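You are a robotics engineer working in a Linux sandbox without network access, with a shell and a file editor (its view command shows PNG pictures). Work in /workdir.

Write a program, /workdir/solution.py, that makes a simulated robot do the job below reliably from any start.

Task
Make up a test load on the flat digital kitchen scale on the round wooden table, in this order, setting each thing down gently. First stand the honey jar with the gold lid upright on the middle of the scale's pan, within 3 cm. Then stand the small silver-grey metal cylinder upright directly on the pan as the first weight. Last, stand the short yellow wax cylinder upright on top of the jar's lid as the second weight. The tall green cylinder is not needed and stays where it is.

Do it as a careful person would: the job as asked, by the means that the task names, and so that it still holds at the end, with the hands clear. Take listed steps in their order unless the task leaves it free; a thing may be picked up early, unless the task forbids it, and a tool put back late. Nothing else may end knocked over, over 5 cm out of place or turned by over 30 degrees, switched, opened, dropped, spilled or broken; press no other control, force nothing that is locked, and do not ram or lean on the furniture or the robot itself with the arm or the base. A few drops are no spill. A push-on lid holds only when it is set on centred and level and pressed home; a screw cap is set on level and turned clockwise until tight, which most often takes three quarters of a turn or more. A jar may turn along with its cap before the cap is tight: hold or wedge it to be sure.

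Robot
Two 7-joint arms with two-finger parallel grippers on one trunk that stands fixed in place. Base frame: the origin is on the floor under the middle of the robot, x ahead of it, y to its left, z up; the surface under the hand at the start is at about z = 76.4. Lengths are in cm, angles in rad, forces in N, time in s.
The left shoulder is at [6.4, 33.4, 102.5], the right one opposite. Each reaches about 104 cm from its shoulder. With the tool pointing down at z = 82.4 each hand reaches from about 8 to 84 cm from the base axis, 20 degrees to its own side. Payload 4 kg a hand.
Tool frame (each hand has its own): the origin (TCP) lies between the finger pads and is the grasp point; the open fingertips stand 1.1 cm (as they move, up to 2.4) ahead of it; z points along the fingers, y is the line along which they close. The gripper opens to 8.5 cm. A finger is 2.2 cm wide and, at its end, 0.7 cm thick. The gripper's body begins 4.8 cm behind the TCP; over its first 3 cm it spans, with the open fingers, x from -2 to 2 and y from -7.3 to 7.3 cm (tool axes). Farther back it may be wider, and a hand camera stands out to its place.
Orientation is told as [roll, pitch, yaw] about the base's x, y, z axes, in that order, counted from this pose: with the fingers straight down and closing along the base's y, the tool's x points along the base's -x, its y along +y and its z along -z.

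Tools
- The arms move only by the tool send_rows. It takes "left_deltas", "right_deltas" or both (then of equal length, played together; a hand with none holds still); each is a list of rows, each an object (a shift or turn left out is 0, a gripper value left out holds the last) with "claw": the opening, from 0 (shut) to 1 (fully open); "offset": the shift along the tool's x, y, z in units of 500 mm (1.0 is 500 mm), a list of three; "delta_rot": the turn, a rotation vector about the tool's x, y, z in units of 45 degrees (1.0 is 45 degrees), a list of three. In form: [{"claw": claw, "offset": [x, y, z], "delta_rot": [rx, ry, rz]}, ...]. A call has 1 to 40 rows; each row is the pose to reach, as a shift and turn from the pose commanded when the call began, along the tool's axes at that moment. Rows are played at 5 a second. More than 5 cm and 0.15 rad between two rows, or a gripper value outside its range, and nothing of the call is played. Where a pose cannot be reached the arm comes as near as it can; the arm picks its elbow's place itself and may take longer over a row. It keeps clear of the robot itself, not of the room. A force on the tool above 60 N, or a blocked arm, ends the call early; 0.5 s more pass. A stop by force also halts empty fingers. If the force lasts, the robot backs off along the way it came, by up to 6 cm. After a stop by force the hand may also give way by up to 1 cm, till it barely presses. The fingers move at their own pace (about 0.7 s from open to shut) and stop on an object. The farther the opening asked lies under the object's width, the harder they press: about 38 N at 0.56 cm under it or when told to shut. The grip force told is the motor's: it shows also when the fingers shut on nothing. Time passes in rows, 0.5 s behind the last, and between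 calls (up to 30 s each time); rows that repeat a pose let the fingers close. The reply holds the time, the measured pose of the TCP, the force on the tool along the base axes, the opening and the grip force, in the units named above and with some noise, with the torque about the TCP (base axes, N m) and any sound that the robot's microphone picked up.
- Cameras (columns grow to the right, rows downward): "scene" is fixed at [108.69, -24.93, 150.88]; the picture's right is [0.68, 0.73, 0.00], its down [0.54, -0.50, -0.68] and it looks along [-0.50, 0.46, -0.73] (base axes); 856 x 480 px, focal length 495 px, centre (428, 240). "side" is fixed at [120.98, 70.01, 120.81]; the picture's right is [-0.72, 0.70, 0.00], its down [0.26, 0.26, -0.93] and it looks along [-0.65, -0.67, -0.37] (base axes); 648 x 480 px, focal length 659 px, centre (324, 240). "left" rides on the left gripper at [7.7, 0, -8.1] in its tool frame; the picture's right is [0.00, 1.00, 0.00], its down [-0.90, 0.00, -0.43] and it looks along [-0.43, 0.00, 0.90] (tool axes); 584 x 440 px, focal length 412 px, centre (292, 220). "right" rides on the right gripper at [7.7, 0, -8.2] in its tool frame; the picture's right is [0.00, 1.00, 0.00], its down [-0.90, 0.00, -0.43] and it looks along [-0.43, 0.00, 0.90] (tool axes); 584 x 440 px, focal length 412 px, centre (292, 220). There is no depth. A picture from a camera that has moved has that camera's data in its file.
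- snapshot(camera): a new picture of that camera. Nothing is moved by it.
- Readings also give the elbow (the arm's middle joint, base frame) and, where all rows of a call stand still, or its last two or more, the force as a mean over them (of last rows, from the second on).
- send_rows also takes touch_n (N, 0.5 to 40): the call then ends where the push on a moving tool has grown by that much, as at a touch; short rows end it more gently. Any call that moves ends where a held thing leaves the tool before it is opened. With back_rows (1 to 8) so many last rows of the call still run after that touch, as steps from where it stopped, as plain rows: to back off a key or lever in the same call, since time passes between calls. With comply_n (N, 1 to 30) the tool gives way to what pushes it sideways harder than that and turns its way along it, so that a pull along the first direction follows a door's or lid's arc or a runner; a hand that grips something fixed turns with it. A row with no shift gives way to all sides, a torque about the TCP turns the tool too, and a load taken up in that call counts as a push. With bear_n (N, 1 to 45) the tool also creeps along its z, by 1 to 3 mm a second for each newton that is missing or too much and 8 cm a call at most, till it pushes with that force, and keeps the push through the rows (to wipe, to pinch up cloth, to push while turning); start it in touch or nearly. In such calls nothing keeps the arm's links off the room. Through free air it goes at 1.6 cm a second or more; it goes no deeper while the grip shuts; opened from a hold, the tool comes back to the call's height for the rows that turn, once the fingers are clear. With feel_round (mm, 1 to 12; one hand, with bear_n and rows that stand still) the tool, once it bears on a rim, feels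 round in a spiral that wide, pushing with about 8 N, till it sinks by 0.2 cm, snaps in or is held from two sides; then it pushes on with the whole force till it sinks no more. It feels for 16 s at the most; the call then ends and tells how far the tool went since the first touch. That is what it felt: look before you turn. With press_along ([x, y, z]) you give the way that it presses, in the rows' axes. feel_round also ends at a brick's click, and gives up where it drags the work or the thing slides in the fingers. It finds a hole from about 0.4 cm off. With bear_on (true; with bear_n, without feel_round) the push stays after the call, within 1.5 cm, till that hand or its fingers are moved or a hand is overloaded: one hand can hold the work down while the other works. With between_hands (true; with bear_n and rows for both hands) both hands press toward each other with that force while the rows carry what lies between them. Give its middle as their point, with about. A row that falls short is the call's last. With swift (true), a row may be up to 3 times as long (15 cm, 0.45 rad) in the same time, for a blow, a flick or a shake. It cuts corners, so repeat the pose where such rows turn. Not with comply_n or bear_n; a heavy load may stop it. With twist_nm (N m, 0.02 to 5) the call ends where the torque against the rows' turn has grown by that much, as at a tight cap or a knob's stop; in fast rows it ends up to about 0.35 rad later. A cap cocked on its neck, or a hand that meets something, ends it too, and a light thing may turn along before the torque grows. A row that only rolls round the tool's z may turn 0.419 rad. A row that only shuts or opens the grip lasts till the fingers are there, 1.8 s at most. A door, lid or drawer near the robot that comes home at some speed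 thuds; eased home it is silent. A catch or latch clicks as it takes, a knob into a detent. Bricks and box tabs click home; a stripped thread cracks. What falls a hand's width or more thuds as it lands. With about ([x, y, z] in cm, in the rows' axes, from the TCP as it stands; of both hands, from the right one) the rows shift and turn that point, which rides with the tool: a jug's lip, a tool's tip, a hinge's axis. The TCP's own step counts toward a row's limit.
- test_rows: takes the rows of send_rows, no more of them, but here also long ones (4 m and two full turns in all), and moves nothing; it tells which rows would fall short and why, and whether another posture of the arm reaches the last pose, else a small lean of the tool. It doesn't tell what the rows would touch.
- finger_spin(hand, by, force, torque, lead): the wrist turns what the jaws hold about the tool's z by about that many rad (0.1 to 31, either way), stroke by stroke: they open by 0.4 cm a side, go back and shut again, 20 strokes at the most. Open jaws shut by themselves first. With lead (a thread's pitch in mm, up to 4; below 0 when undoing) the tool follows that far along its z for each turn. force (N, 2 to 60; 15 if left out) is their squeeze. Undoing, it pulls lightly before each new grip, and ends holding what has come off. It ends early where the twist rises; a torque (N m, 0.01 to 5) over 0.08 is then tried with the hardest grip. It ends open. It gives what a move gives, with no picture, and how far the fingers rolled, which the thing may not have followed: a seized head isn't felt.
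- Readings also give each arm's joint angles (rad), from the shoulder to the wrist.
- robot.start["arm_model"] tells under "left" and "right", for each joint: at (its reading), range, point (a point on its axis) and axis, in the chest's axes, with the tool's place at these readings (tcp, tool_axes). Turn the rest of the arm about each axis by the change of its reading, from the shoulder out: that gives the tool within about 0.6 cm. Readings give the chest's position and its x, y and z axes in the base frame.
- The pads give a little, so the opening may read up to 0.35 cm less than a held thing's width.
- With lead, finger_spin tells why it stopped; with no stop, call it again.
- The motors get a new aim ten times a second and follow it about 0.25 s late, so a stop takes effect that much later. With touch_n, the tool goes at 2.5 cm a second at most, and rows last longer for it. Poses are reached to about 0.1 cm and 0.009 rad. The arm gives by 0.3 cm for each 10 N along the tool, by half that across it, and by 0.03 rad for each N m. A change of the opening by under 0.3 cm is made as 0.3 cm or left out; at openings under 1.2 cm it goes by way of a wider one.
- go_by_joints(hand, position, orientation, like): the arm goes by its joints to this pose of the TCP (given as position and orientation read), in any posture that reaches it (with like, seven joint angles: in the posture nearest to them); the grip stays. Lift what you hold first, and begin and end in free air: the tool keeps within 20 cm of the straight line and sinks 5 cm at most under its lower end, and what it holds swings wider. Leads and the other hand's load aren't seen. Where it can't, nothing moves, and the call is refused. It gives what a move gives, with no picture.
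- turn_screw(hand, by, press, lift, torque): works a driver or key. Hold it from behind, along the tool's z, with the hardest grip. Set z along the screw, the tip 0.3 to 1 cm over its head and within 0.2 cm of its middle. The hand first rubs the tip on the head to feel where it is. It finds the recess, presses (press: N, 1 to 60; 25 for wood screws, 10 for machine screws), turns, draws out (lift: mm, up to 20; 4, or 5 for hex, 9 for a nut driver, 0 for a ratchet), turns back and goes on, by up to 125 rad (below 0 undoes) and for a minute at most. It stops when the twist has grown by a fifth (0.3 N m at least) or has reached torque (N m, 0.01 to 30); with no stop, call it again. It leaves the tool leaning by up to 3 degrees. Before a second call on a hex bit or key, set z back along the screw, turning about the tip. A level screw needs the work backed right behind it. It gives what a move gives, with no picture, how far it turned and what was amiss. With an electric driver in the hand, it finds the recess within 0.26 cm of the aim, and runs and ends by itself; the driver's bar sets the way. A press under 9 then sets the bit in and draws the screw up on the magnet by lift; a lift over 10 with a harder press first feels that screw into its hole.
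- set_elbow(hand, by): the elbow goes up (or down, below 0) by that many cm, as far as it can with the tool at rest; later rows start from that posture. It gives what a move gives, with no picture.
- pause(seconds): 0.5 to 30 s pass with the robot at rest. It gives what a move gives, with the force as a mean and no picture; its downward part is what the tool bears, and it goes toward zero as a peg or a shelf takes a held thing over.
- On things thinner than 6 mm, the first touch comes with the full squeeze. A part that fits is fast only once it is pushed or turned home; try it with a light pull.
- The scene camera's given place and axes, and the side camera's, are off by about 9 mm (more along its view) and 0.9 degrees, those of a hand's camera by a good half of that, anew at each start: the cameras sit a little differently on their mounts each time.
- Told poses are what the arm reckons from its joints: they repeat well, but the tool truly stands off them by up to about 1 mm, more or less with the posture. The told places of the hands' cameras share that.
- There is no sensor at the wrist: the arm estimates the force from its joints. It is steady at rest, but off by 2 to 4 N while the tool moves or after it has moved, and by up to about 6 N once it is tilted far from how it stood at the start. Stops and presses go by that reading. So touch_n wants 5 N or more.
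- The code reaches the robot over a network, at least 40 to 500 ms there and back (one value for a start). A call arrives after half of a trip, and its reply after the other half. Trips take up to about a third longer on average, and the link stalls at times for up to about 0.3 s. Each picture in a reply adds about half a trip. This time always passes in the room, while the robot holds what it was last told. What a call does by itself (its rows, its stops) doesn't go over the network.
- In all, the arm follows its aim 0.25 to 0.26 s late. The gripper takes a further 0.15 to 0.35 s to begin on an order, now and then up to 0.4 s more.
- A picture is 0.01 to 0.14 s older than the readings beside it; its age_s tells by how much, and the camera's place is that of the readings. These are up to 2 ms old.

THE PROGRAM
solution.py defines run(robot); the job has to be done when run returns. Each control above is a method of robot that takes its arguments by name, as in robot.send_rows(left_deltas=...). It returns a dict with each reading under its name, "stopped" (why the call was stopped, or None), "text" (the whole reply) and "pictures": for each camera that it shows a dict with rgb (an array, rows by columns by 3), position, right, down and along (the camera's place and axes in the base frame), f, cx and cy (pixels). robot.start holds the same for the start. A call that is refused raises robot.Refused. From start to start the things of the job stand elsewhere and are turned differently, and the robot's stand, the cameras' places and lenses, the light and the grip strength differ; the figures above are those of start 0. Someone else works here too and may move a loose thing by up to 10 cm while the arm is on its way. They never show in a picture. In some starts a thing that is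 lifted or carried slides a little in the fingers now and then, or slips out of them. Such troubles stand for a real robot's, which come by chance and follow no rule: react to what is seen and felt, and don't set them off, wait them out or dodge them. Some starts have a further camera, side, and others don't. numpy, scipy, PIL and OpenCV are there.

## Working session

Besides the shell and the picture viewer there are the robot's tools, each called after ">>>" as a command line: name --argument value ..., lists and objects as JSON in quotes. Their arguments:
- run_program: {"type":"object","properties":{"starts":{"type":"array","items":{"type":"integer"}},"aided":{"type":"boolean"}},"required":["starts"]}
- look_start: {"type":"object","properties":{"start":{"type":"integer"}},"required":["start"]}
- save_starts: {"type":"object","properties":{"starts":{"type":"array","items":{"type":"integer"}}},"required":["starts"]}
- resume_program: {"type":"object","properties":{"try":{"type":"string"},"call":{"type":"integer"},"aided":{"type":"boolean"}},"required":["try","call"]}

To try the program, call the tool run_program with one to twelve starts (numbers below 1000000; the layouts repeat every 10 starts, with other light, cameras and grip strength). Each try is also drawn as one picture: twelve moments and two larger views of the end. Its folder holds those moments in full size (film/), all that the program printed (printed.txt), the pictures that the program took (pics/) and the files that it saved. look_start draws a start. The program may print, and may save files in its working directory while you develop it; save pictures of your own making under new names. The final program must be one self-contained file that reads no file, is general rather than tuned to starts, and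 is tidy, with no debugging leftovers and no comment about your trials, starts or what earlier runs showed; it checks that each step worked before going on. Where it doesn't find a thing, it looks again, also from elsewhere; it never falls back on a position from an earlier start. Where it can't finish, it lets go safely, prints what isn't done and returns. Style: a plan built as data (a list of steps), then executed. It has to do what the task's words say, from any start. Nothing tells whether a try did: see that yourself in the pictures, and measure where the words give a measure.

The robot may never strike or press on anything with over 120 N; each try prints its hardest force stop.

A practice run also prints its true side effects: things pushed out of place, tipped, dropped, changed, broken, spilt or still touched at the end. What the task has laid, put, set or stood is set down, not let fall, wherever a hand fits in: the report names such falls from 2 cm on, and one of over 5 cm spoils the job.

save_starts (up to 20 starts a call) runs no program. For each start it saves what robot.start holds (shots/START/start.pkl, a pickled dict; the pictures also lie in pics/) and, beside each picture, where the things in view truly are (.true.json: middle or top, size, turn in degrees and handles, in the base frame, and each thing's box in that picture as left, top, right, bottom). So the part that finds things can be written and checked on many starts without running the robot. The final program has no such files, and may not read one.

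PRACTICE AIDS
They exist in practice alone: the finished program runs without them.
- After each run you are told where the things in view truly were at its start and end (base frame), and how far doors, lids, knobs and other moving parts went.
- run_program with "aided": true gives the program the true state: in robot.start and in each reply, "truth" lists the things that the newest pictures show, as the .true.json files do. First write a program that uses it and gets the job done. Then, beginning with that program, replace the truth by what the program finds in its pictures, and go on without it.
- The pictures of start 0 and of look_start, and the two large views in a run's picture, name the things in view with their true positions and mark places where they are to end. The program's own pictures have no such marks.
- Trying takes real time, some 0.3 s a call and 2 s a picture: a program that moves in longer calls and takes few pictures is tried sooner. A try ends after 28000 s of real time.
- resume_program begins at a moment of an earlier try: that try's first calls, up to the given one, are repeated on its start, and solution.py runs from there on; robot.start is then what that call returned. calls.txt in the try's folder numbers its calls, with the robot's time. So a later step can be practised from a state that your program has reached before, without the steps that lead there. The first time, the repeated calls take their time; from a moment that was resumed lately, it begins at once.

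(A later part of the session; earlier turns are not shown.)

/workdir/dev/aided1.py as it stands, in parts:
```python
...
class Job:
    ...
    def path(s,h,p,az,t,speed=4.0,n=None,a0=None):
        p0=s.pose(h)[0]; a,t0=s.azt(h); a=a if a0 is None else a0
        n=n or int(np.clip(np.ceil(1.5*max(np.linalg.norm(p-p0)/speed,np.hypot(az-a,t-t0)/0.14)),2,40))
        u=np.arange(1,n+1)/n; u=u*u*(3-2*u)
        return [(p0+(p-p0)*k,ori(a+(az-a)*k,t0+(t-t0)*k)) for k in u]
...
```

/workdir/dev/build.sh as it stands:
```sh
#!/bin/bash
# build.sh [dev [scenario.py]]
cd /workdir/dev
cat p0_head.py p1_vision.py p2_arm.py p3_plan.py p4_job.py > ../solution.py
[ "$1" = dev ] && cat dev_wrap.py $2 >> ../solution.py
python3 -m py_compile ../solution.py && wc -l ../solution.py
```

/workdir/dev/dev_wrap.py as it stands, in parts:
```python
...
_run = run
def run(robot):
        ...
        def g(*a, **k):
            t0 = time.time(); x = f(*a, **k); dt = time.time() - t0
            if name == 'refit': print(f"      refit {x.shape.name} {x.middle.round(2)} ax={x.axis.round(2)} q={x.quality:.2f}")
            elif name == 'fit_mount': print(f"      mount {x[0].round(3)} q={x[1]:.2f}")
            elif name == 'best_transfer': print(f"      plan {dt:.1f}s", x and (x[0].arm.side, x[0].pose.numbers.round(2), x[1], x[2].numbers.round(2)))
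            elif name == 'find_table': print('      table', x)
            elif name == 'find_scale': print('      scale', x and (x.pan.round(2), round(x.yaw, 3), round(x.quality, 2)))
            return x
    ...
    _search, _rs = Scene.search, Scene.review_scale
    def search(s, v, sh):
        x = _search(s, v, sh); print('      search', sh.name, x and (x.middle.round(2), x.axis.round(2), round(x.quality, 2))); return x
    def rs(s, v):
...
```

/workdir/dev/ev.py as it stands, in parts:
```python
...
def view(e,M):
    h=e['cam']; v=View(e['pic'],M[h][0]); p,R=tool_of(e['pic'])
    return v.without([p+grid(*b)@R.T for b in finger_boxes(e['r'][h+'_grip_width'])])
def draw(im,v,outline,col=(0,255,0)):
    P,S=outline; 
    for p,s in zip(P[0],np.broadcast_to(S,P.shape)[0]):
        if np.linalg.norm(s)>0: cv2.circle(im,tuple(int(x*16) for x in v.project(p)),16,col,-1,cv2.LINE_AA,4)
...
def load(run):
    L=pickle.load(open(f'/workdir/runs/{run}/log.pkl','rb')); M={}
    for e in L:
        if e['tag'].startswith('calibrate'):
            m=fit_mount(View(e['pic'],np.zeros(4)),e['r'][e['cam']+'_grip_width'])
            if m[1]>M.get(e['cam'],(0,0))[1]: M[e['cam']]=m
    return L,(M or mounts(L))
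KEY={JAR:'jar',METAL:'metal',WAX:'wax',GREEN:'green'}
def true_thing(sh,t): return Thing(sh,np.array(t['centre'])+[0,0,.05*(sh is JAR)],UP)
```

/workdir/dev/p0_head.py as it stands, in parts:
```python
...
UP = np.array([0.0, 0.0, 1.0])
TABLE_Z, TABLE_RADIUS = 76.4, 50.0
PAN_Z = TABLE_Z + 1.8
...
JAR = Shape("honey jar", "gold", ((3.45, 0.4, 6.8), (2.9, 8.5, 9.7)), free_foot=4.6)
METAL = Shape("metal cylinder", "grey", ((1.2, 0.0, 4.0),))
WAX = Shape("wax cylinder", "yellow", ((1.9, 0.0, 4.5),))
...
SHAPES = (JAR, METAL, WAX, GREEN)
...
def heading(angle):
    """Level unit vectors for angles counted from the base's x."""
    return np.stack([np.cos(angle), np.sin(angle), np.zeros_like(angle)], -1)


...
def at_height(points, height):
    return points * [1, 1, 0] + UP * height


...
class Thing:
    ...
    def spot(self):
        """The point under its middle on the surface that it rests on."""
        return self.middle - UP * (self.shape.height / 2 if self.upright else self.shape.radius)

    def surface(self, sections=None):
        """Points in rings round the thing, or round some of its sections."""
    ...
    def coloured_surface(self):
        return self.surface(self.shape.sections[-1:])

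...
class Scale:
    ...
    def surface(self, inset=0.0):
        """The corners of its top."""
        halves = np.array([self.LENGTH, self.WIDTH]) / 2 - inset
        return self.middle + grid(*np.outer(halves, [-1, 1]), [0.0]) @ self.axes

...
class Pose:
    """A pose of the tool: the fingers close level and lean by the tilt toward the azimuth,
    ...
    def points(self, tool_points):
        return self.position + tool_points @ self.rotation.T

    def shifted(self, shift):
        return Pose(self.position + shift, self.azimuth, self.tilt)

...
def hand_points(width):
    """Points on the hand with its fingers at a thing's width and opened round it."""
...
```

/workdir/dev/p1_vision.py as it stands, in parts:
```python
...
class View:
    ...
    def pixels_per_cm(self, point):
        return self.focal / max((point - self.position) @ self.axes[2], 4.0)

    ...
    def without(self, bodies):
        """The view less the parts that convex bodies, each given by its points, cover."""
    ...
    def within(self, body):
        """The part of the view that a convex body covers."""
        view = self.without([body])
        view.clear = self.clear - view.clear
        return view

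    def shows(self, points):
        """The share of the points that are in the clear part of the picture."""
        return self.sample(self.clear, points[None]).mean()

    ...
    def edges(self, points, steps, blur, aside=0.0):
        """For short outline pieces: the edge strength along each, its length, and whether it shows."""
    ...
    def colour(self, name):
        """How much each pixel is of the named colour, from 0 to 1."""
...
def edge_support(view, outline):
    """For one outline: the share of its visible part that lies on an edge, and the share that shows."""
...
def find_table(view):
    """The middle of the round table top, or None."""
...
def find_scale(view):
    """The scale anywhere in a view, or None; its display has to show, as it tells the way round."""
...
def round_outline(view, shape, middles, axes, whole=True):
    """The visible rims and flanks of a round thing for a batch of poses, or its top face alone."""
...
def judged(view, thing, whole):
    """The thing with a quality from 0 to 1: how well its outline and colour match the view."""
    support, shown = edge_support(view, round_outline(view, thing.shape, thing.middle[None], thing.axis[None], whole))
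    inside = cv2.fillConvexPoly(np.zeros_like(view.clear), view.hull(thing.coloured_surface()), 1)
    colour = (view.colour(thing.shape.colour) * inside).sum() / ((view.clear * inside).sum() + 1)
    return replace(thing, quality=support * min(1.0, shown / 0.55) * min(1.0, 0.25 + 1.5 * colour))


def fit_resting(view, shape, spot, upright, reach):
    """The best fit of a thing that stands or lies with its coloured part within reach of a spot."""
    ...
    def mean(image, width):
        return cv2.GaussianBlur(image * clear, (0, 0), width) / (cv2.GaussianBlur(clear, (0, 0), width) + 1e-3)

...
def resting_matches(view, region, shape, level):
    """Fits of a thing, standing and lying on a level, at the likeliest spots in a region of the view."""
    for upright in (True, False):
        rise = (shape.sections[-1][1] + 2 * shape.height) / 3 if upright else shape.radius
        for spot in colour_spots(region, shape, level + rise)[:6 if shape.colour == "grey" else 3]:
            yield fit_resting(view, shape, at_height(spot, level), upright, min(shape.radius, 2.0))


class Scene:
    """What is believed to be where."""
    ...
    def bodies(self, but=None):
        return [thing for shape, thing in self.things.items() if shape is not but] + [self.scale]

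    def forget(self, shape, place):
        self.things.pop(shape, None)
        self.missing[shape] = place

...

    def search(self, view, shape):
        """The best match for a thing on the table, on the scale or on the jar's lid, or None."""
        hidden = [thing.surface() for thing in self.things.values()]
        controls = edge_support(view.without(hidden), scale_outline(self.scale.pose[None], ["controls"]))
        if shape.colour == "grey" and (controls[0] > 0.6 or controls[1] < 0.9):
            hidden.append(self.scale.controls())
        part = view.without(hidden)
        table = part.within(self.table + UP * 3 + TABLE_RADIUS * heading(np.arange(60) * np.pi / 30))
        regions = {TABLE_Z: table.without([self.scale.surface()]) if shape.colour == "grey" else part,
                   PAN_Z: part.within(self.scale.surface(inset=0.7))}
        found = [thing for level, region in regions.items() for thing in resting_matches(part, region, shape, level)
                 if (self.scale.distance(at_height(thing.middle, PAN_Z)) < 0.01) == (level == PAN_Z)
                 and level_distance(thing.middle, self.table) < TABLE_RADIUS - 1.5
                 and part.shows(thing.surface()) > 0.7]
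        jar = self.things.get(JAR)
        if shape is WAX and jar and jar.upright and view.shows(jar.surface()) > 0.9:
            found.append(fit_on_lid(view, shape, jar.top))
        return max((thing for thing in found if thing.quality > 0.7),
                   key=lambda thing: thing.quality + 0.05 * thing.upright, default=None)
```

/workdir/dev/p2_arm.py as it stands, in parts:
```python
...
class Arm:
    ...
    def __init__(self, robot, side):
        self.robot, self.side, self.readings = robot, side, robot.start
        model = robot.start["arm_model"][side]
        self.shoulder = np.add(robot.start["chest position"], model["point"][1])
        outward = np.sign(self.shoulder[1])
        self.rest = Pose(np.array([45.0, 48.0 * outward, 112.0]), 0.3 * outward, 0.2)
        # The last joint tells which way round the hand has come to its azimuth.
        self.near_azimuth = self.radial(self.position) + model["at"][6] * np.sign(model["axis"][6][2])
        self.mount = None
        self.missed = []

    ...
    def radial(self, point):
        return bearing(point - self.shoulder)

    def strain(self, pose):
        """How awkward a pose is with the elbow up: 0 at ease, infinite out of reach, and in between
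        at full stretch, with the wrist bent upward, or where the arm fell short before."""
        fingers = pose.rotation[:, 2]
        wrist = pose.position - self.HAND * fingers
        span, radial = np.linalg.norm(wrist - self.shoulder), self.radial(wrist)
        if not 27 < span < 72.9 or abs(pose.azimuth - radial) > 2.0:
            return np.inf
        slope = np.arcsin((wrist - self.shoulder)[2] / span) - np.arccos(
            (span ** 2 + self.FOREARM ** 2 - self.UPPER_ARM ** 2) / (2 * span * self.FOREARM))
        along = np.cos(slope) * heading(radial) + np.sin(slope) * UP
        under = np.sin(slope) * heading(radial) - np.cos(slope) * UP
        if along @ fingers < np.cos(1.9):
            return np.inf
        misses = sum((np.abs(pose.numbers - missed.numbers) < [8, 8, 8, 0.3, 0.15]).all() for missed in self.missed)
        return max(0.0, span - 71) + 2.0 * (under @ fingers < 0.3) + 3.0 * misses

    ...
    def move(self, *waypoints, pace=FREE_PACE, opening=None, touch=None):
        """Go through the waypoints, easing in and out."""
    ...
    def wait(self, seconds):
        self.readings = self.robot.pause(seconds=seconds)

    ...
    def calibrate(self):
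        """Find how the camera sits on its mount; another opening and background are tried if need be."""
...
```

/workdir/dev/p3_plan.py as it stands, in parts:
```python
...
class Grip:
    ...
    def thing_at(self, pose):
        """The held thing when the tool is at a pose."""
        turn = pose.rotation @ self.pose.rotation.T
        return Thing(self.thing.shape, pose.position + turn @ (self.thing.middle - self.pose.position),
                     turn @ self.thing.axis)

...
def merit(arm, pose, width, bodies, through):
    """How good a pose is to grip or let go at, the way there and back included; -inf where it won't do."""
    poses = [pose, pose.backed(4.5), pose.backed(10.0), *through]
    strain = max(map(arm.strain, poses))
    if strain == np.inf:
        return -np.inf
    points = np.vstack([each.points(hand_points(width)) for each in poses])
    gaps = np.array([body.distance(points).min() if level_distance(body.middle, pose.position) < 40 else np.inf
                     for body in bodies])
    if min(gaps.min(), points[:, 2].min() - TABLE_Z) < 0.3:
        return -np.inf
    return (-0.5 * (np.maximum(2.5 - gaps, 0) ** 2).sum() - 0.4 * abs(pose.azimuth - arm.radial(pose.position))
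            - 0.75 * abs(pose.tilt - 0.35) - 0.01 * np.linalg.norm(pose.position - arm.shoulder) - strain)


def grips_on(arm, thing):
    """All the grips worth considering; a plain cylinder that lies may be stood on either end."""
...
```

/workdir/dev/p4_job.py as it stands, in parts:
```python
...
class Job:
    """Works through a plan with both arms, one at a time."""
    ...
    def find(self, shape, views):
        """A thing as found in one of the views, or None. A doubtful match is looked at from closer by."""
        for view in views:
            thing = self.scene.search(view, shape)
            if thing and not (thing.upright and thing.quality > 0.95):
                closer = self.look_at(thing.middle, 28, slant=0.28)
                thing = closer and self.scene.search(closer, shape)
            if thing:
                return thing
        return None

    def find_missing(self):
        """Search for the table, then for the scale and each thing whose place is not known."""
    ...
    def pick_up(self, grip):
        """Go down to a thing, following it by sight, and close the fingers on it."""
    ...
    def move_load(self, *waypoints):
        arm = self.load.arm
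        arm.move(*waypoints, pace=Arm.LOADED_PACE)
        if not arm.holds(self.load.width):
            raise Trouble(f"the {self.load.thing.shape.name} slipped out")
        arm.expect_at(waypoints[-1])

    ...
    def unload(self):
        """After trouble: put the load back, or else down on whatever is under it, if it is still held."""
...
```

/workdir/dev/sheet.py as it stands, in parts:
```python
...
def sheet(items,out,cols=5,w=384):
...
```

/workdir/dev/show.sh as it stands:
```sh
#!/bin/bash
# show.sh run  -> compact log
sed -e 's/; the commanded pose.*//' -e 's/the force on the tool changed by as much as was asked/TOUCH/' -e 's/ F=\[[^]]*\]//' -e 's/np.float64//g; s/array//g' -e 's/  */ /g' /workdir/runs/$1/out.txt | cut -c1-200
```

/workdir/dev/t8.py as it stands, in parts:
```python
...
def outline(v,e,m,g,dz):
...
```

```bash
cd /workdir && dev/show.sh 011_start0 | grep -v "refit\|None$" | head -90
```

```text
has arm_model True
left [ 45.04 48.07 111.87 0.29476931 0.20401574] 3.1329689276627475
right [ 77.93 -4.44 105.52 0.38656855 0.71900349] 2.8690254696649227
 #1 143.8 travel<calibrate l n=2 p=[45.03, 48.02, 111.95] w=5.44 q=[-0.3, 0.1, 0.1, 1.5, -0.0, 1.3, 0.1] 
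 #2 144.5 grip<calibrate l n=1 p=[45.03, 48.02, 111.95] w=5.44 q=[-0.3, 0.1, 0.1, 1.5, -0.0, 1.3, 0.1] 
 #3 PIC0 calibrate left jar=[66.7, 14.4, 83.0] t0 pan=[66.8, 14.9, 78.2] tNone metal=[62.1, 19.1, 80.2] t0 wax=[98.8, -1.1, 78.6] t0 green=[83.0, 27.9, 80.4] t0
 mount [ 0.099 0.502 0.882 -0.009] q=0.91
 #4 149.7 travel<calibrate r n=21 p=[45.16, -48.16, 111.92] w=5.44 q=[-0.2, 0.1, 0.2, 1.5, -0.1, 1.3, 0.1] 
 #5 150.4 grip<calibrate r n=1 p=[45.2, -48.12, 111.9] w=5.44 q=[-0.2, 0.1, 0.2, 1.5, -0.1, 1.3, 0.1] 
 #6 PIC1 calibrate right 
 mount [ 0.364 0.206 0.399 -0.018] q=0.88
 #7 153.7 travel<look_at<find_missing l n=12 p=[50.72, 20.91, 115.69] w=8.51 q=[0.1, 0.0, -0.2, 1.6, 0.0, 1.1, 0.0] 
 #8 PIC2 look<look_at<find_missing left 
 table [84.35975499 -0.57986584 76.4 ]
 scale (([66.53, 14.61, 78.2 ]), (0.006), (0.94))
 #9 159.1 travel<look_at<find l n=9 p=[73.2, 26.92, 114.86] w=8.51 q=[0.0, 0.5, -0.1, 1.1, 0.1, 1.0, -0.0] 
 #10 PIC3 look<look_at<find left 
 #11 163.3 travel<park<take l n=14 p=[44.86, 47.83, 111.86] w=8.51 q=[-0.3, 0.1, 0.1, 1.6, -0.0, 1.3, 0.1] 
 #12 166.5 travel<look_at<find r n=12 p=[50.66, -20.89, 115.63] w=8.51 q=[0.2, 0.0, -0.1, 1.6, -0.0, 1.1, 0.0] 
 #13 PIC4 look<look_at<find right 
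 #14 169.2 travel<look_at<find r n=9 p=[73.13, -27.03, 114.89] w=8.51 q=[0.1, 0.5, 0.0, 1.1, -0.0, 1.0, 0.0] 
 #15 PIC5 look<look_at<find right 
 #16 171.9 travel<look_at<find r n=7 p=[85.2, -17.68, 110.79] w=8.51 q=[0.2, 0.7, -0.0, 1.1, 0.0, 0.6, 0.0] 
 #17 PIC6 look<look_at<find right 
 #18 177.0 travel<park<take r n=20 p=[45.09, -48.15, 112.14] w=8.51 q=[-0.2, 0.1, 0.2, 1.5, -0.0, 1.3, 0.1] 
 #19 181.4 travel<look_at<find l n=19 p=[85.23, 17.78, 110.77] w=8.51 q=[0.1, 0.7, -0.2, 1.0, 0.2, 0.6, -0.1] 
 #20 PIC7 look<look_at<find left 
 #21 186.6 travel<look_at<find l n=19 p=[40.75, 41.29, 101.45] w=8.51 q=[-0.2, -0.1, 0.1, 2.2, -0.0, 0.6, 0.0] 
 #22 PIC8 look<look_at<find left 
 #23 189.5 travel<look_at<find l n=7 p=[60.64, 41.57, 101.58] w=8.51 q=[-0.1, 0.3, 0.1, 1.7, -0.0, 0.7, 0.0] 
 #24 PIC9 look<look_at<find left 
 #25 192.4 travel<look_at<find l n=7 p=[80.49, 41.69, 101.79] w=8.51 q=[-0.1, 0.8, 0.1, 0.8, -0.1, 1.1, 0.0] 
 #26 PIC10 look<look_at<find left 
 #27 197.3 travel<look_at<find l n=18 p=[40.9, 15.69, 101.74] w=8.51 q=[0.2, -0.0, -0.3, 2.1, -0.1, 0.6, 0.1] 
 #28 PIC11 look<look_at<find left 
 #29 200.0 travel<look_at<find l n=7 p=[60.75, 15.09, 101.52] w=8.51 q=[0.2, 0.4, -0.2, 1.6, 0.1, 0.7, -0.1] 
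 #30 PIC12 look<look_at<find left 
 search honey jar (([66.49, 14.32, 83.05]), ([0., 0., 1.]), (0.96))
 search metal cylinder (([61.79, 18.73, 80.2 ]), ([0., 0., 1.]), (1.0))
 search wax cylinder (([98.76, -1.43, 78.65]), ([0., 0., 1.]), (1.0))
 search green cylinder (([82.8 , 27.55, 80.4 ]), ([0., 0., 1.]), (1.0))
Step: stand the wax cylinder on the jar's lid
 plan 0.3s ('right', ([98.76, -1.43, 79.71, 0.33, 1.13]), 0, ([66.49, 14.32, 91.21, -0.45, 1.13]))
 #31 207.9 travel<park<take l n=15 p=[44.85, 47.99, 111.99] w=8.51 q=[-0.3, 0.1, 0.1, 1.5, -0.0, 1.3, 0.1] 
 #32 213.4 travel<pick_up r n=25 p=[90.41, -4.68, 98.08] w=5.85 q=[0.3, 0.9, 0.0, 1.2, 0.2, -0.1, -0.2] 
 #33 219.7 pick_up r n=5 p=[90.23, -4.35, 83.99] w=5.85 q=[0.4, 1.2, 0.1, 1.2, 0.1, -0.4, -0.2] 
 #34 PIC13 look<pick_up right 
 #35 222.7 pick_up r n=2 p=[94.71, -2.59, 81.6] w=5.85 q=[0.4, 1.3, 0.1, 0.9, 0.2, -0.2, -0.2] 
 #36 PIC14 look<pick_up right 
 #37 225.3 pick_up r n=2 p=[98.62, -1.11, 79.77] w=5.85 q=[0.3, 1.5, -0.0, 0.6, 0.2, -0.0, -0.2] 
 #38 PIC15 look<pick_up right 
 #39 227.6 grip<pick_up r n=1 p=[98.62, -1.09, 79.8] w=3.74 q=[0.3, 1.5, -0.0, 0.6, 0.2, -0.0, -0.2] 
 #40 229.5 carry r n=6 p=[98.57, -1.04, 83.32] w=3.74 q=[0.3, 1.4, -0.0, 0.6, 0.2, -0.0, -0.2] 
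 #41 235.1 carry r n=25 p=[70.97, -2.69, 85.32] w=3.74 q=[1.3, 1.2, 1.0, 1.7, -1.0, -0.2, -0.2] 
 #42 240.7 carry r n=25 p=[62.0, 16.52, 94.87] w=3.74 q=[1.4, 1.6, 1.8, 0.7, -0.7, 1.3, -1.2] 
 #43 PIC16 look<look_past_load right wax=[62.2, 16.4, 93.7] t0
 #44 242.2 r n=4 p=[66.55, 14.34, 94.87] w=3.74 q=[1.3, 1.6, 1.8, 0.7, -0.8, 1.2, -1.2] 
 #45 PIC17 look<look_past_load right wax=[66.7, 14.3, 93.7] t0
 #46 248.3 sink<set_down r n=33 p=[66.53, 14.34, 91.56] w=3.74 q=[1.4, 1.6, 1.8, 0.7, -0.7, 1.2, -1.2] stopped in row 27 (right hand): TOUCH
 #47 249.7 grip<set_down r n=1 p=[66.52, 14.34, 91.55] w=5.77 q=[1.4, 1.6, 1.8, 0.7, -0.7, 1.2, -1.2] 
 #48 251.2 set_down r n=5 p=[59.99, 17.49, 94.97] w=5.77 q=[1.5, 1.6, 1.8, 0.7, -0.7, 1.3, -1.2] 
 #49 252.2 travel<park<take r n=2 p=[59.96, 17.48, 98.37] w=5.77 q=[1.5, 1.5, 1.9, 0.7, -0.7, 1.3, -1.2] 
 #50 257.8 travel<park<take r n=25 p=[44.87, -48.08, 111.67] w=8.51 q=[0.8, 0.3, 1.5, 1.6, -0.3, 1.4, 0.4] 
 #51 261.6 travel<look_at<inspect l n=15 p=[60.25, 16.56, 104.74] w=8.51 q=[0.1, 0.3, -0.2, 1.7, 0.1, 0.6, -0.1] 
 #52 PIC18 look<look_at<inspect left wax=[66.7, 14.3, 90.4] t0
 rescale (([66.61, 14.62, 78.2 ]), (0.97))
 #53 265.5 travel<park<finish l n=15 p=[45.07, 48.04, 112.05] w=8.51 q=[-0.3, 0.1, 0.1, 1.5, -0.0, 1.3, 0.1] 
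```

```bash
cd /workdir && cat dev/ev.py dev/sheet.py; cat > dev/t20.py <<'EOF'
import sys; sys.path.insert(0,'/workdir/dev')
from ev import *
L,M=load('011_start0')
EOF
python3 dev/sheet.py runs/011_start0 "[2,3,9,11,12,10]" 3 480
```

```text
import pickle,glob,sys,time,numpy as np
exec(open('/workdir/dev/p0_head.py').read()+open('/workdir/dev/p1_vision.py').read())
from sheet import sheet
NAMES={JAR:'honey jar',METAL:'solder ingot',WAX:'cake of wax',GREEN:'bar of polishing compound'}
def pose(r,h): return np.array(r[h+'_position']), Rotation.from_euler('xyz',r[h+'_orientation']).as_matrix()@np.diag([-1.,1,-1])
CAM_AX=np.array([[0,1,0],[-.9026,0,-.4305],[-.4305,0,.9026]]); CAM_P=np.array([7.72,0,-8.2])
def tool_of(c):
    R=np.array([c['right'],c['down'],c['along']]).T@CAM_AX
    return c['position']-R@CAM_P,R
def mounts(L):
    M={}
    for e in L[:2]:
        h=e['cam']; M[h]=fit_mount(View(e['pic'],np.zeros(4)),e['r'][h+'_grip_width'])
    return M
def view(e,M):
    h=e['cam']; v=View(e['pic'],M[h][0]); p,R=tool_of(e['pic'])
    return v.without([p+grid(*b)@R.T for b in finger_boxes(e['r'][h+'_grip_width'])])
def draw(im,v,outline,col=(0,255,0)):
    P,S=outline; 
    for p,s in zip(P[0],np.broadcast_to(S,P.shape)[0]):
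        if np.linalg.norm(s)>0: cv2.circle(im,tuple(int(x*16) for x in v.project(p)),16,col,-1,cv2.LINE_AA,4)
def logs(pat='005'):
    for f in sorted(glob.glob(f'/workdir/runs/{pat}_*/log.pkl')): yield f.split('/')[-2],pickle.load(open(f,'rb'))

def load(run):
    L=pickle.load(open(f'/workdir/runs/{run}/log.pkl','rb')); M={}
    for e in L:
        if e['tag'].startswith('calibrate'):
            m=fit_mount(View(e['pic'],np.zeros(4)),e['r'][e['cam']+'_grip_width'])
            if m[1]>M.get(e['cam'],(0,0))[1]: M[e['cam']]=m
    return L,(M or mounts(L))
KEY={JAR:'jar',METAL:'metal',WAX:'wax',GREEN:'green'}
def true_thing(sh,t): return Thing(sh,np.array(t['centre'])+[0,0,.05*(sh is JAR)],UP)
import sys,pickle,numpy as np,cv2
def sheet(items,out,cols=5,w=384):
    ims=[]
    for im,t in items:
        im=cv2.resize(im,(w,int(im.shape[0]*w/im.shape[1])),interpolation=cv2.INTER_AREA if w<im.shape[1] else cv2.INTER_CUBIC).copy()
        cv2.putText(im,t,(3,14),0,0.5,(255,0,255),1,cv2.LINE_AA); ims.append(im)
    h=max(i.shape[0] for i in ims); rows=(len(ims)+cols-1)//cols
    M=np.zeros((rows*h,cols*w,3),np.uint8)
    for k,im in enumerate(ims): M[k//cols*h:k//cols*h+im.shape[0],k%cols*w:(k%cols+1)*w]=im
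    cv2.imwrite(out,M[...,::-1])
if __name__=='__main__':
    L=pickle.load(open(sys.argv[1]+'/log.pkl','rb'))
    idx=eval(sys.argv[2]) if len(sys.argv)>2 else range(len(L))
    sheet([(L[i]['pic']['rgb'],f"{i} {L[i]['tag']} {L[i]['cam']}") for i in idx],'/workdir/v/a.png',*(map(int,sys.argv[3:])))
```

View /workdir/v/a.png

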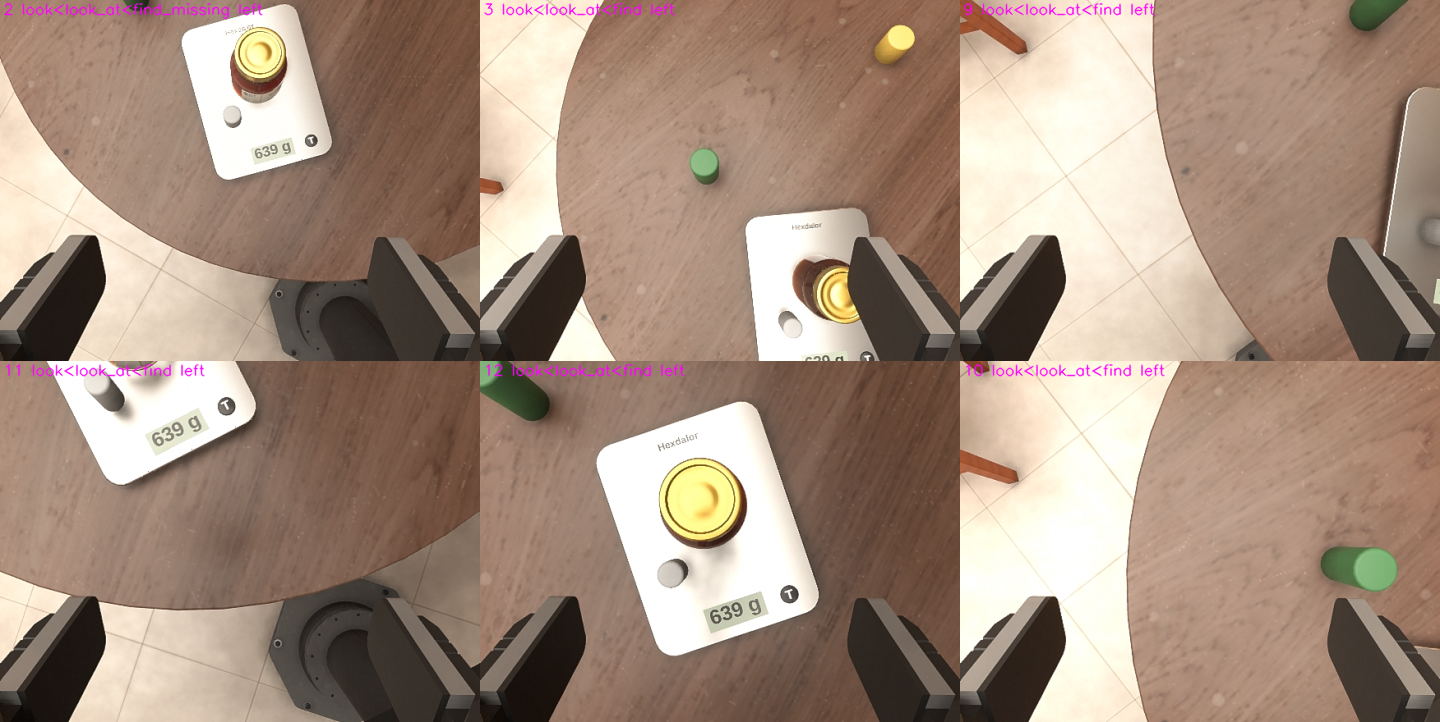

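```bash
cd /workdir && cat > dev/t20.py <<'EOF'
import sys; sys.path.insert(0,'/workdir/dev')
from ev import *
np.set_printoptions(suppress=True)
L,M=load('011_start0')
v=view(L[2],M); sc=Scene(); sc.table=find_table(v); sc.scale=find_scale(v)
im=cv2.resize(L[2]['pic']['rgb'],None,fx=1,fy=1).copy()
for level,region in ((TABLE_Z,v),(PAN_Z,v.within(sc.scale.surface(inset=.7)))):
    for t in resting_matches(v,region,JAR,level):
        print(level,t.middle.round(2),t.axis.round(2),round(t.quality,2),v.shows(t.surface()))
        if t.upright: draw(im,v,round_outline(v,JAR,t.middle[None],t.axis[None],False),(255,0,0) if level==PAN_Z else (0,0,255))
t=fit_resting(v,JAR,np.array([66.5,14.3,PAN_Z]),True,2.0); print(t.middle,t.quality, edge_support(v,round_outline(v,JAR,t.middle[None],t.axis[None],False)))
sheet([(im[0:160,230:400],'fits'),((np.dstack([v.colour('gold')]*3)*255).astype(np.uint8)[0:160,230:400],'gold')],'/workdir/v/a.png',2,600)
EOF
python3 dev/t20.py
```

```text
76.4 [67.11 13.64 81.25] [0. 0. 1.] 0.96 1.0
76.4 [60.01 42.27 81.25] [0. 0. 1.] 0.24 1.0
76.4 [59.72 50.05 81.25] [0. 0. 1.] 0.0 0.40625
76.4 [66.88 14.23 79.85] [ 0.91 -0.41  0.  ] 0.44 1.0
76.4 [65.03 47.69 79.85] [-0.9  -0.43  0.  ] 0.23 0.8496094
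76.4 [60.53 48.25 79.85] [-0.31  0.95  0.  ] 0.1 0.66552734
78.2 [66.53 14.12 83.05] [0. 0. 1.] 0.69 1.0
78.2 [56.51 15.45 83.05] [0. 0. 1.] 0.12 1.0
78.2 [66.09 14.33 81.65] [ 0.87 -0.49  0.  ] 0.42 1.0
78.2 [58.63 14.25 81.65] [-1.   -0.01  0.  ] 0.25 1.0
[66.53547338 14.11843735 83.05      ] 0.6940193168646057 (np.float64(0.6940193168646057), np.float64(0.9999999950034002))
```

View /workdir/v/a.png

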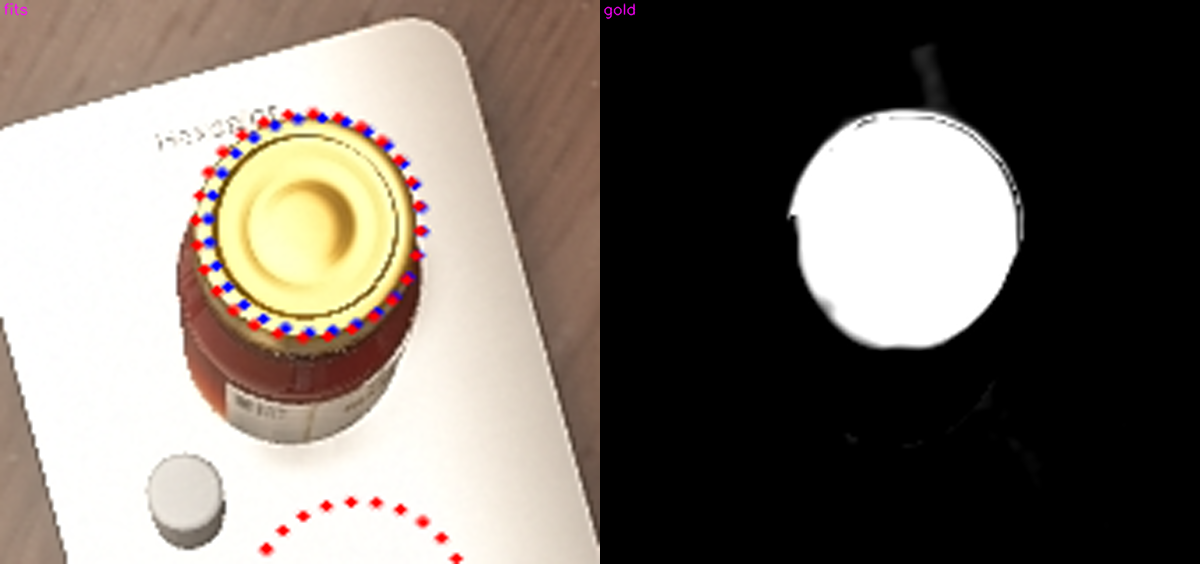

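```bash
cd /workdir && cat dev/t12.py; cat > dev/t21.py <<'EOF'
# quality of true fits and of fits at wrong places, for two background rules
import sys; sys.path.insert(0,'/workdir/dev')
import ev
from ev import *
np.set_printoptions(suppress=True,precision=2,linewidth=200)
def make(rule):
    def edge_support(view, outline):
        slack = np.clip(round(0.07 * view.pixels_per_cm(outline[0][0].mean(0))), 1, 4)
        strength, length, shows = view.edges(*outline, 1.2 * slack)
        best = np.max([strength] + [view.edges(*outline, 1.2 * slack, side * slack)[0] for side in (-1, 1)], 0)
        beside = rule([view.edges(*outline, 1.2 * slack, side * slack)[0] for side in (-4, 4)], 0)
        seen = length * shows
        on_edge = np.clip((best - np.maximum(beside, 0) - 0.004) / 0.008, 0, 1)
        return (seen * on_edge).sum() / (seen.sum() + 1e-6), seen.sum() / (length.sum() + 1e-6)
    return edge_support
R={'mean':make(np.mean),'min':make(np.min)}
out={}
for d in sorted(glob.glob('/workdir/runs/007_*'))+sorted(glob.glob('/workdir/runs/010_*')):
    L,M=load(d.split('/')[-1])
    for e in L:
        if 'look_at' not in e['tag'] and 'pick_up' not in e['tag']: continue
        v=view(e,M); kn=e['known']
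        for sh in (JAR,METAL,WAX):
            t=kn.get(KEY[sh])
            if not t or t.get('tilt',0)>5: continue
            th=true_thing(sh,t)
            if th.spot[2]>80 or (sh is JAR and kn.get('wax',{}).get('centre',[0,0,0])[2]>88): continue
            others=[true_thing(s,kn[KEY[s]]) for s in SHAPES if s is not sh and KEY[s] in kn]
            part=v.without([o.surface() for o in others])
            cands=[]
            if part.shows(th.coloured_surface())>0.7: cands.append(fit_resting(part,sh,at_height(th.spot,TABLE_Z if th.spot[2]<77.3 else PAN_Z),True,1.0))
            n=len(cands)
            if 'find' in e['tag']:
                p2=v.without([th.surface()]); tb=p2.within(np.array([*kn['pan']['top'][:2],80])+35*heading(np.arange(60)*np.pi/30)) if 'pan' in kn else p2
                cands+=[c for c in resting_matches(p2,tb,sh,TABLE_Z) if p2.shows(c.surface())>0.7 and c.quality>0.2] if sh is JAR else []
            for k,c in enumerate(cands):
                for name,f in R.items():
                    ev.edge_support=f
                    q=judged(part if k<n else p2,c,sh is not JAR or not c.upright).quality
                    out.setdefault((sh.name,k<n,name),[]).append(q)
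                ev.edge_support=R['mean']
for k in sorted(out): print(k,len(out[k]),np.percentile(out[k],[0,2,10,50,90,98,100]))
EOF
time python3 dev/t21.py
```

```text
from ev import *
from multiprocessing import Pool
KEY={JAR:'jar',METAL:'metal',WAX:'wax',GREEN:'green'}
def true_thing(sh,t):
    return Thing(sh,np.array([*t['centre'][:2],t['foot_top_z'][0]+sh.height/2]),UP)
def work(f):
    cv2.setNumThreads(1)
    n=f.split('/')[-2]; L=pickle.load(open(f,'rb')); M=mounts(L); out=[]
    S=Scene(); V=[view(L[i],M) for i in (0,1,4,5)]
    tb=[find_table(v) for v in V]; print(n,[None if t is None else t[:2].round(1).tolist() for t in tb],[round(float(m[1]),2) for m in M.values()])
    S.table=[t for t in tb if t is not None][0]; S.scale=find_scale(V[0]) or find_scale(V[1])
    for i,e in enumerate(L):
        if e['cam'] not in M: continue
        v=view(e,M); T={sh:true_thing(sh,e['known'].get(k) or L[-1]['known'].get(k)) for sh,k in KEY.items() if e['known'].get(k) or L[-1]['known'].get(k)}
        if e['tag'].split()[0] not in('survey','over','hover','up','lost'): continue
        for sh,k in KEY.items():
            if sh not in T: continue
            S.things={s2:t for s2,t in T.items() if s2 is not sh and (SHAPES.index(s2)<SHAPES.index(sh) or e['tag']!='survey') and not (sh is JAR and t.foot[2]>85)}
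            vis=v.shows(T[sh].surface())
            t0=time.time(); th=S.search(v,sh); dt=time.time()-t0
            t=e['known'].get(k) or L[-1]['known'].get(k)
            out.append((n,i,e['tag'],k,vis,th.quality if th else 0,np.linalg.norm(th.middle-np.array(t['centre'])) if th else 99,(th.upright==(t['tilt']<20)) if th else 0,dt,th))
    return out
if __name__=='__main__':
    R=sum(Pool(2).map(work,sorted(glob.glob('/workdir/runs/005_*/log.pkl'))),[])
    for k in('jar','metal','wax','green'):
        r=[x for x in R if x[3]==k]; vis=[x for x in r if x[4]>.9]; hit=[x for x in vis if x[6]<1.5 and x[7]]
        print(k,'visible',len(vis),'hit',len(hit),'q',np.percentile([x[5] for x in hit],[0,5,25,50]).round(2),'err',np.percentile([x[6] for x in hit],[50,95,100]).round(2),'t',np.mean([x[8] for x in r]).round(2))
        print('   missed',[f"{x[0][4:]} {x[1]} {x[2]} q{x[5]:.2f} d{x[6]:.1f}" for x in vis if x not in hit][:12])
        F=sorted([x for x in r if x[9] is not None and (x[6]>1.5 or not x[7])],key=lambda x:-x[5])[:8]
        print('   false',[f"{x[0][4:]} {x[1]} {x[2]} vis{x[4]:.1f} q{x[5]:.2f} d{x[6]:.1f} {'U' if x[9].upright else 'L'}" for x in F])
    pickle.dump([x[:9]+((x[9].middle,x[9].axis) if x[9] else (None,None)) for x in R],open('t9.pkl','wb'))
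('honey jar', False, 'mean') 83 [0.2  0.2  0.24 0.33 0.5  0.63 0.68]
('honey jar', False, 'min') 83 [0.21 0.22 0.27 0.38 0.63 0.73 0.79]
('honey jar', True, 'mean') 109 [0.7  0.77 0.89 1.   1.   1.   1.  ]
('honey jar', True, 'min') 109 [0.8  0.9  0.96 1.   1.   1.   1.  ]
('metal cylinder', True, 'mean') 110 [0.77 0.79 0.85 1.   1.   1.   1.  ]
('metal cylinder', True, 'min') 110 [0.79 0.84 0.96 1.   1.   1.   1.  ]
('wax cylinder', True, 'mean') 111 [0.86 0.94 1.   1.   1.   1.   1.  ]
('wax cylinder', True, 'min') 111 [0.98 1.   1.   1.   1.   1.   1.  ]
real	0m52.216s
user	0m50.593s
sys	0m3.098s
```

```bash
cd /workdir && cat > dev/edit.py <<'EOF'
A, P, J, H, V = (f'/workdir/dev/{n}.py' for n in ('p2_arm', 'p3_plan', 'p4_job', 'p0_head', 'p1_vision'))
def sub(path, old, new):
    s = open(path).read()
    assert s.count(old) == 1, (path, s.count(old), old)
    open(path, 'w').write(s.replace(old, new))
def between(path, a, b):
    s = open(path).read(); i = s.index(a)
    return s[i:s.index(b, i)]
EOF
cd dev && python3 - <<'EOF'
from edit import *
sub(V, '''    def search(self, view, shape):
        """The best match for a thing on the table, on the scale or on the jar's lid, or None."""''',
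'''    def search(self, view, shape, least_quality):
        """The best match for a thing on the table, on the scale or on the jar's lid, or None."""''')
sub(V, "if thing.quality > 0.7),\n                   key=lambda thing: thing.quality + 0.05", "if thing.quality > least_quality),\n                   key=lambda thing: thing.quality + 0.05")
sub(J, "thing = self.scene.search(view, shape)", "thing = self.scene.search(view, shape, 0.6)")
sub(J, "self.scene.search(closer, shape)", "self.scene.search(closer, shape, 0.7)")
sub(A, "2.0 * (under @ fingers < 0.3)", "1.5 * (under @ fingers < 0.3)")
sub(P, '''    return (-0.5 * (np.maximum(2.5 - gaps, 0) ** 2).sum() - 0.4 * abs(pose.azimuth - arm.radial(pose.position))
            - 0.75 * abs(pose.tilt - 0.35) - 0.01 * np.linalg.norm(pose.position - arm.shoulder) - strain)''',
'''    crowding = 0.5 * (np.maximum(2.5 - gaps, 0) ** 2).sum()
    turn = (0.4 + pose.tilt ** 2) * abs(pose.azimuth - arm.radial(pose.position))
    return -(strain + crowding + turn + 0.75 * abs(pose.tilt - 0.35) + 0.01 * np.linalg.norm(pose.position - arm.shoulder))''')
sub(A, '''        self.near_azimuth = self.radial(self.position) + model["at"][6] * np.sign(model["axis"][6][2])''',
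'''        self.near_azimuth = self.radial(self.position) + model["at"][6] * np.sign(model["axis"][6][2])''')
sub('/workdir/dev/dev_wrap.py', '''    def search(s, v, sh):
        x = _search(s, v, sh);''', '''    def search(s, v, sh, *a):
        x = _search(s, v, sh, *a);''')
EOF
cat > s_lay.py <<'EOF'

def scenario(robot):
    job = Job(robot)
    for arm in job.arms: arm.calibrate()
    job.find_missing()
    for shape in (JAR, METAL, WAX):
        try:
            thing = job.scene.things[shape]; bodies = job.scene.bodies(but=shape)
            rated = [(merit(a, g.pose, g.width, bodies, []), g) for a in job.arms for g in grips_on(a, thing) if 0.6 < g.tilt < 0.8]
            grip = max(rated, key=lambda p: p[0])[1]; arm = grip.arm
            job.pick_up(grip); grip = job.load
            job.move_load(grip.pose.shifted(UP * 3))
            pose = Pose(grip.pose.position + UP * 3 - heading(grip.azimuth) * 7, grip.azimuth, -0.45)
            job.move_load(pose)
            low = grip.thing_at(pose).surface()[:, 2].min()
            low = min(low, pose.points(hand_points(grip.width))[:, 2].min())
            job.move_load(pose.shifted(UP * (TABLE_Z + 0.5 - low)))
            arm.grip(8.5); job.load = None
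            arm.move(arm.pose.shifted(UP * 10)); arm.wait(3)
            job.scene.forget(shape, arm.position); job.find_missing()
        except Trouble as t:
            print('SCENARIO trouble', t)
            if job.load: job.unload()
            job.find_missing()
    print('SCENARIO done')
    globals()['Job'] = lambda robot: job
    _run(robot)
EOF
./build.sh dev s_lay.py
```

```text
1358 ../solution.py
```

>>> run_program --starts '[2,4,5,8]' --aided true

```text
start 2: the program ran to its end; ended at 647 s after 349 calls; force stops 0; side effects: solder piece tipped; picture: runs/012_start2/film.png
truly, at the start (base frame, cm): honey jar middle [64.3, 33.3, 81.2], turned -52.0 degrees; kitchen scale pan top [61.8, 9.5, 78.2], turned -90.0 degrees; solder ingot middle [63.2, -2.4, 78.4], turned -162.0 degrees; cake of wax middle [47.4, -7.2, 78.6], turned 34.0 degrees; lid middle [64.3, 33.3, 85.6], turned -52.0 degrees; kitchen scale tare button middle [51.4, 4.0, 78.3], slid to -0.0 (shut 0.0, open 0.2); kitchen scale middle [60.0, 9.5, 77.3], turned -90.0 degrees
truly, at the end (base frame, cm): honey jar middle [62.0, 32.0, 81.2], turned -50.0 degrees; kitchen scale pan top [61.8, 9.5, 78.2], turned -90.0 degrees; solder ingot middle [62.9, 6.2, 79.4], turned -168.0 degrees; cake of wax middle [45.0, -15.7, 78.6], turned 30.0 degrees; lid middle [62.0, 32.0, 85.6], turned -50.0 degrees
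truly, parts that move: kitchen scale tare button slides from 0 (shut) to 2 (open) mm: -0 at the start, -0 to -0 on the way, -0 at the end

start 4: the program ran to its end; ended at 470 s after 178 calls; force stops 0; side effects: none; picture: runs/012_start4/film.png
truly, at the start (base frame, cm): honey jar middle [41.7, -10.3, 81.2], turned -136.0 degrees; kitchen scale pan top [61.8, -17.6, 78.2], turned -90.0 degrees; solder ingot middle [74.8, -26.8, 78.4], turned -19.0 degrees; cake of wax middle [82.9, -20.4, 78.6], turned -154.0 degrees; lid middle [41.7, -10.3, 85.6], turned -136.0 degrees; kitchen scale tare button middle [51.4, -23.1, 78.3], slid to -0.0 (shut 0.0, open 0.2); kitchen scale middle [60.0, -17.6, 77.3], turned -90.0 degrees; bar of polishing compound middle [78.0, -4.6, 80.4], turned -90.0 degrees
truly, at the end (base frame, cm): honey jar middle [62.0, -18.1, 83.0], turned 117.0 degrees; kitchen scale pan top [61.8, -17.6, 78.2], turned -90.0 degrees; solder ingot middle [57.3, -13.3, 80.2], turned -69.0 degrees; cake of wax middle [62.1, -18.0, 90.4], turned -148.0 degrees; lid middle [62.0, -18.1, 87.4], turned 117.0 degrees; kitchen scale tare button middle [51.4, -23.1, 78.3], slid to -0.0 (shut 0.0, open 0.2)
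truly, parts that move: kitchen scale tare button slides from 0 (shut) to 2 (open) mm: -0 at the start, -0 to -0 on the way, -0 at the end

start 5: the program ran to its end; ended at 358 s after 150 calls; force stops 0; side effects: solder piece tipped; picture: runs/012_start5/film.png
truly, at the start (base frame, cm): honey jar middle [57.6, 22.2, 81.2], turned -21.0 degrees; kitchen scale pan top [62.2, 0.0, 78.2], turned -90.0 degrees; solder ingot middle [64.1, -25.5, 78.4], turned -7.0 degrees; cake of wax middle [66.7, -19.6, 78.6], turned 60.0 degrees; lid middle [57.6, 22.2, 85.6], turned -21.0 degrees; kitchen scale tare button middle [51.8, -5.5, 78.3], slid to -0.0 (shut 0.0, open 0.2); kitchen scale middle [60.4, 0.0, 77.3], turned -90.0 degrees
truly, at the end (base frame, cm): honey jar middle [62.6, -0.1, 83.0], turned -16.0 degrees; kitchen scale pan top [62.2, 0.0, 78.2], turned -90.0 degrees; solder ingot middle [58.0, 4.5, 80.2], turned 54.0 degrees; cake of wax middle [62.6, -0.2, 90.4], turned 75.0 degrees; lid middle [62.6, -0.1, 87.4], turned -16.0 degrees
truly, parts that move: kitchen scale tare button slides from 0 (shut) to 2 (open) mm: -0 at the start, -0 to -0 on the way, -0 at the end

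start 8: the program ran to its end; ended at 319 s after 133 calls; force stops 0; side effects: none; picture: runs/012_start8/film.png
truly, at the start (base frame, cm): honey jar middle [80.4, 46.2, 81.2], turned 130.0 degrees; kitchen scale pan top [61.8, 16.9, 78.2], turned -90.0 degrees; solder ingot middle [62.4, -17.2, 78.4], turned -126.0 degrees; cake of wax middle [56.5, -10.1, 78.6], turned 131.0 degrees; lid middle [80.4, 46.2, 85.6], turned 130.0 degrees; kitchen scale tare button middle [51.4, 11.4, 78.3], slid to -0.0 (shut 0.0, open 0.2); kitchen scale middle [60.0, 16.9, 77.3], turned -90.0 degrees; bar of polishing compound middle [78.0, 29.9, 80.4], turned -90.0 degrees
truly, at the end (base frame, cm): honey jar middle [61.9, 16.8, 83.0], turned 103.0 degrees; kitchen scale pan top [61.8, 16.9, 78.2], turned -90.0 degrees; solder ingot middle [57.2, 21.4, 80.2], turned -122.0 degrees; cake of wax middle [62.0, 16.6, 90.4], turned -147.0 degrees; lid middle [61.9, 16.8, 87.4], turned 103.0 degrees
truly, parts that move: kitchen scale tare button slides from 0 (shut) to 2 (open) mm: -0 at the start, -0 to -0 on the way, -0 at the end
```

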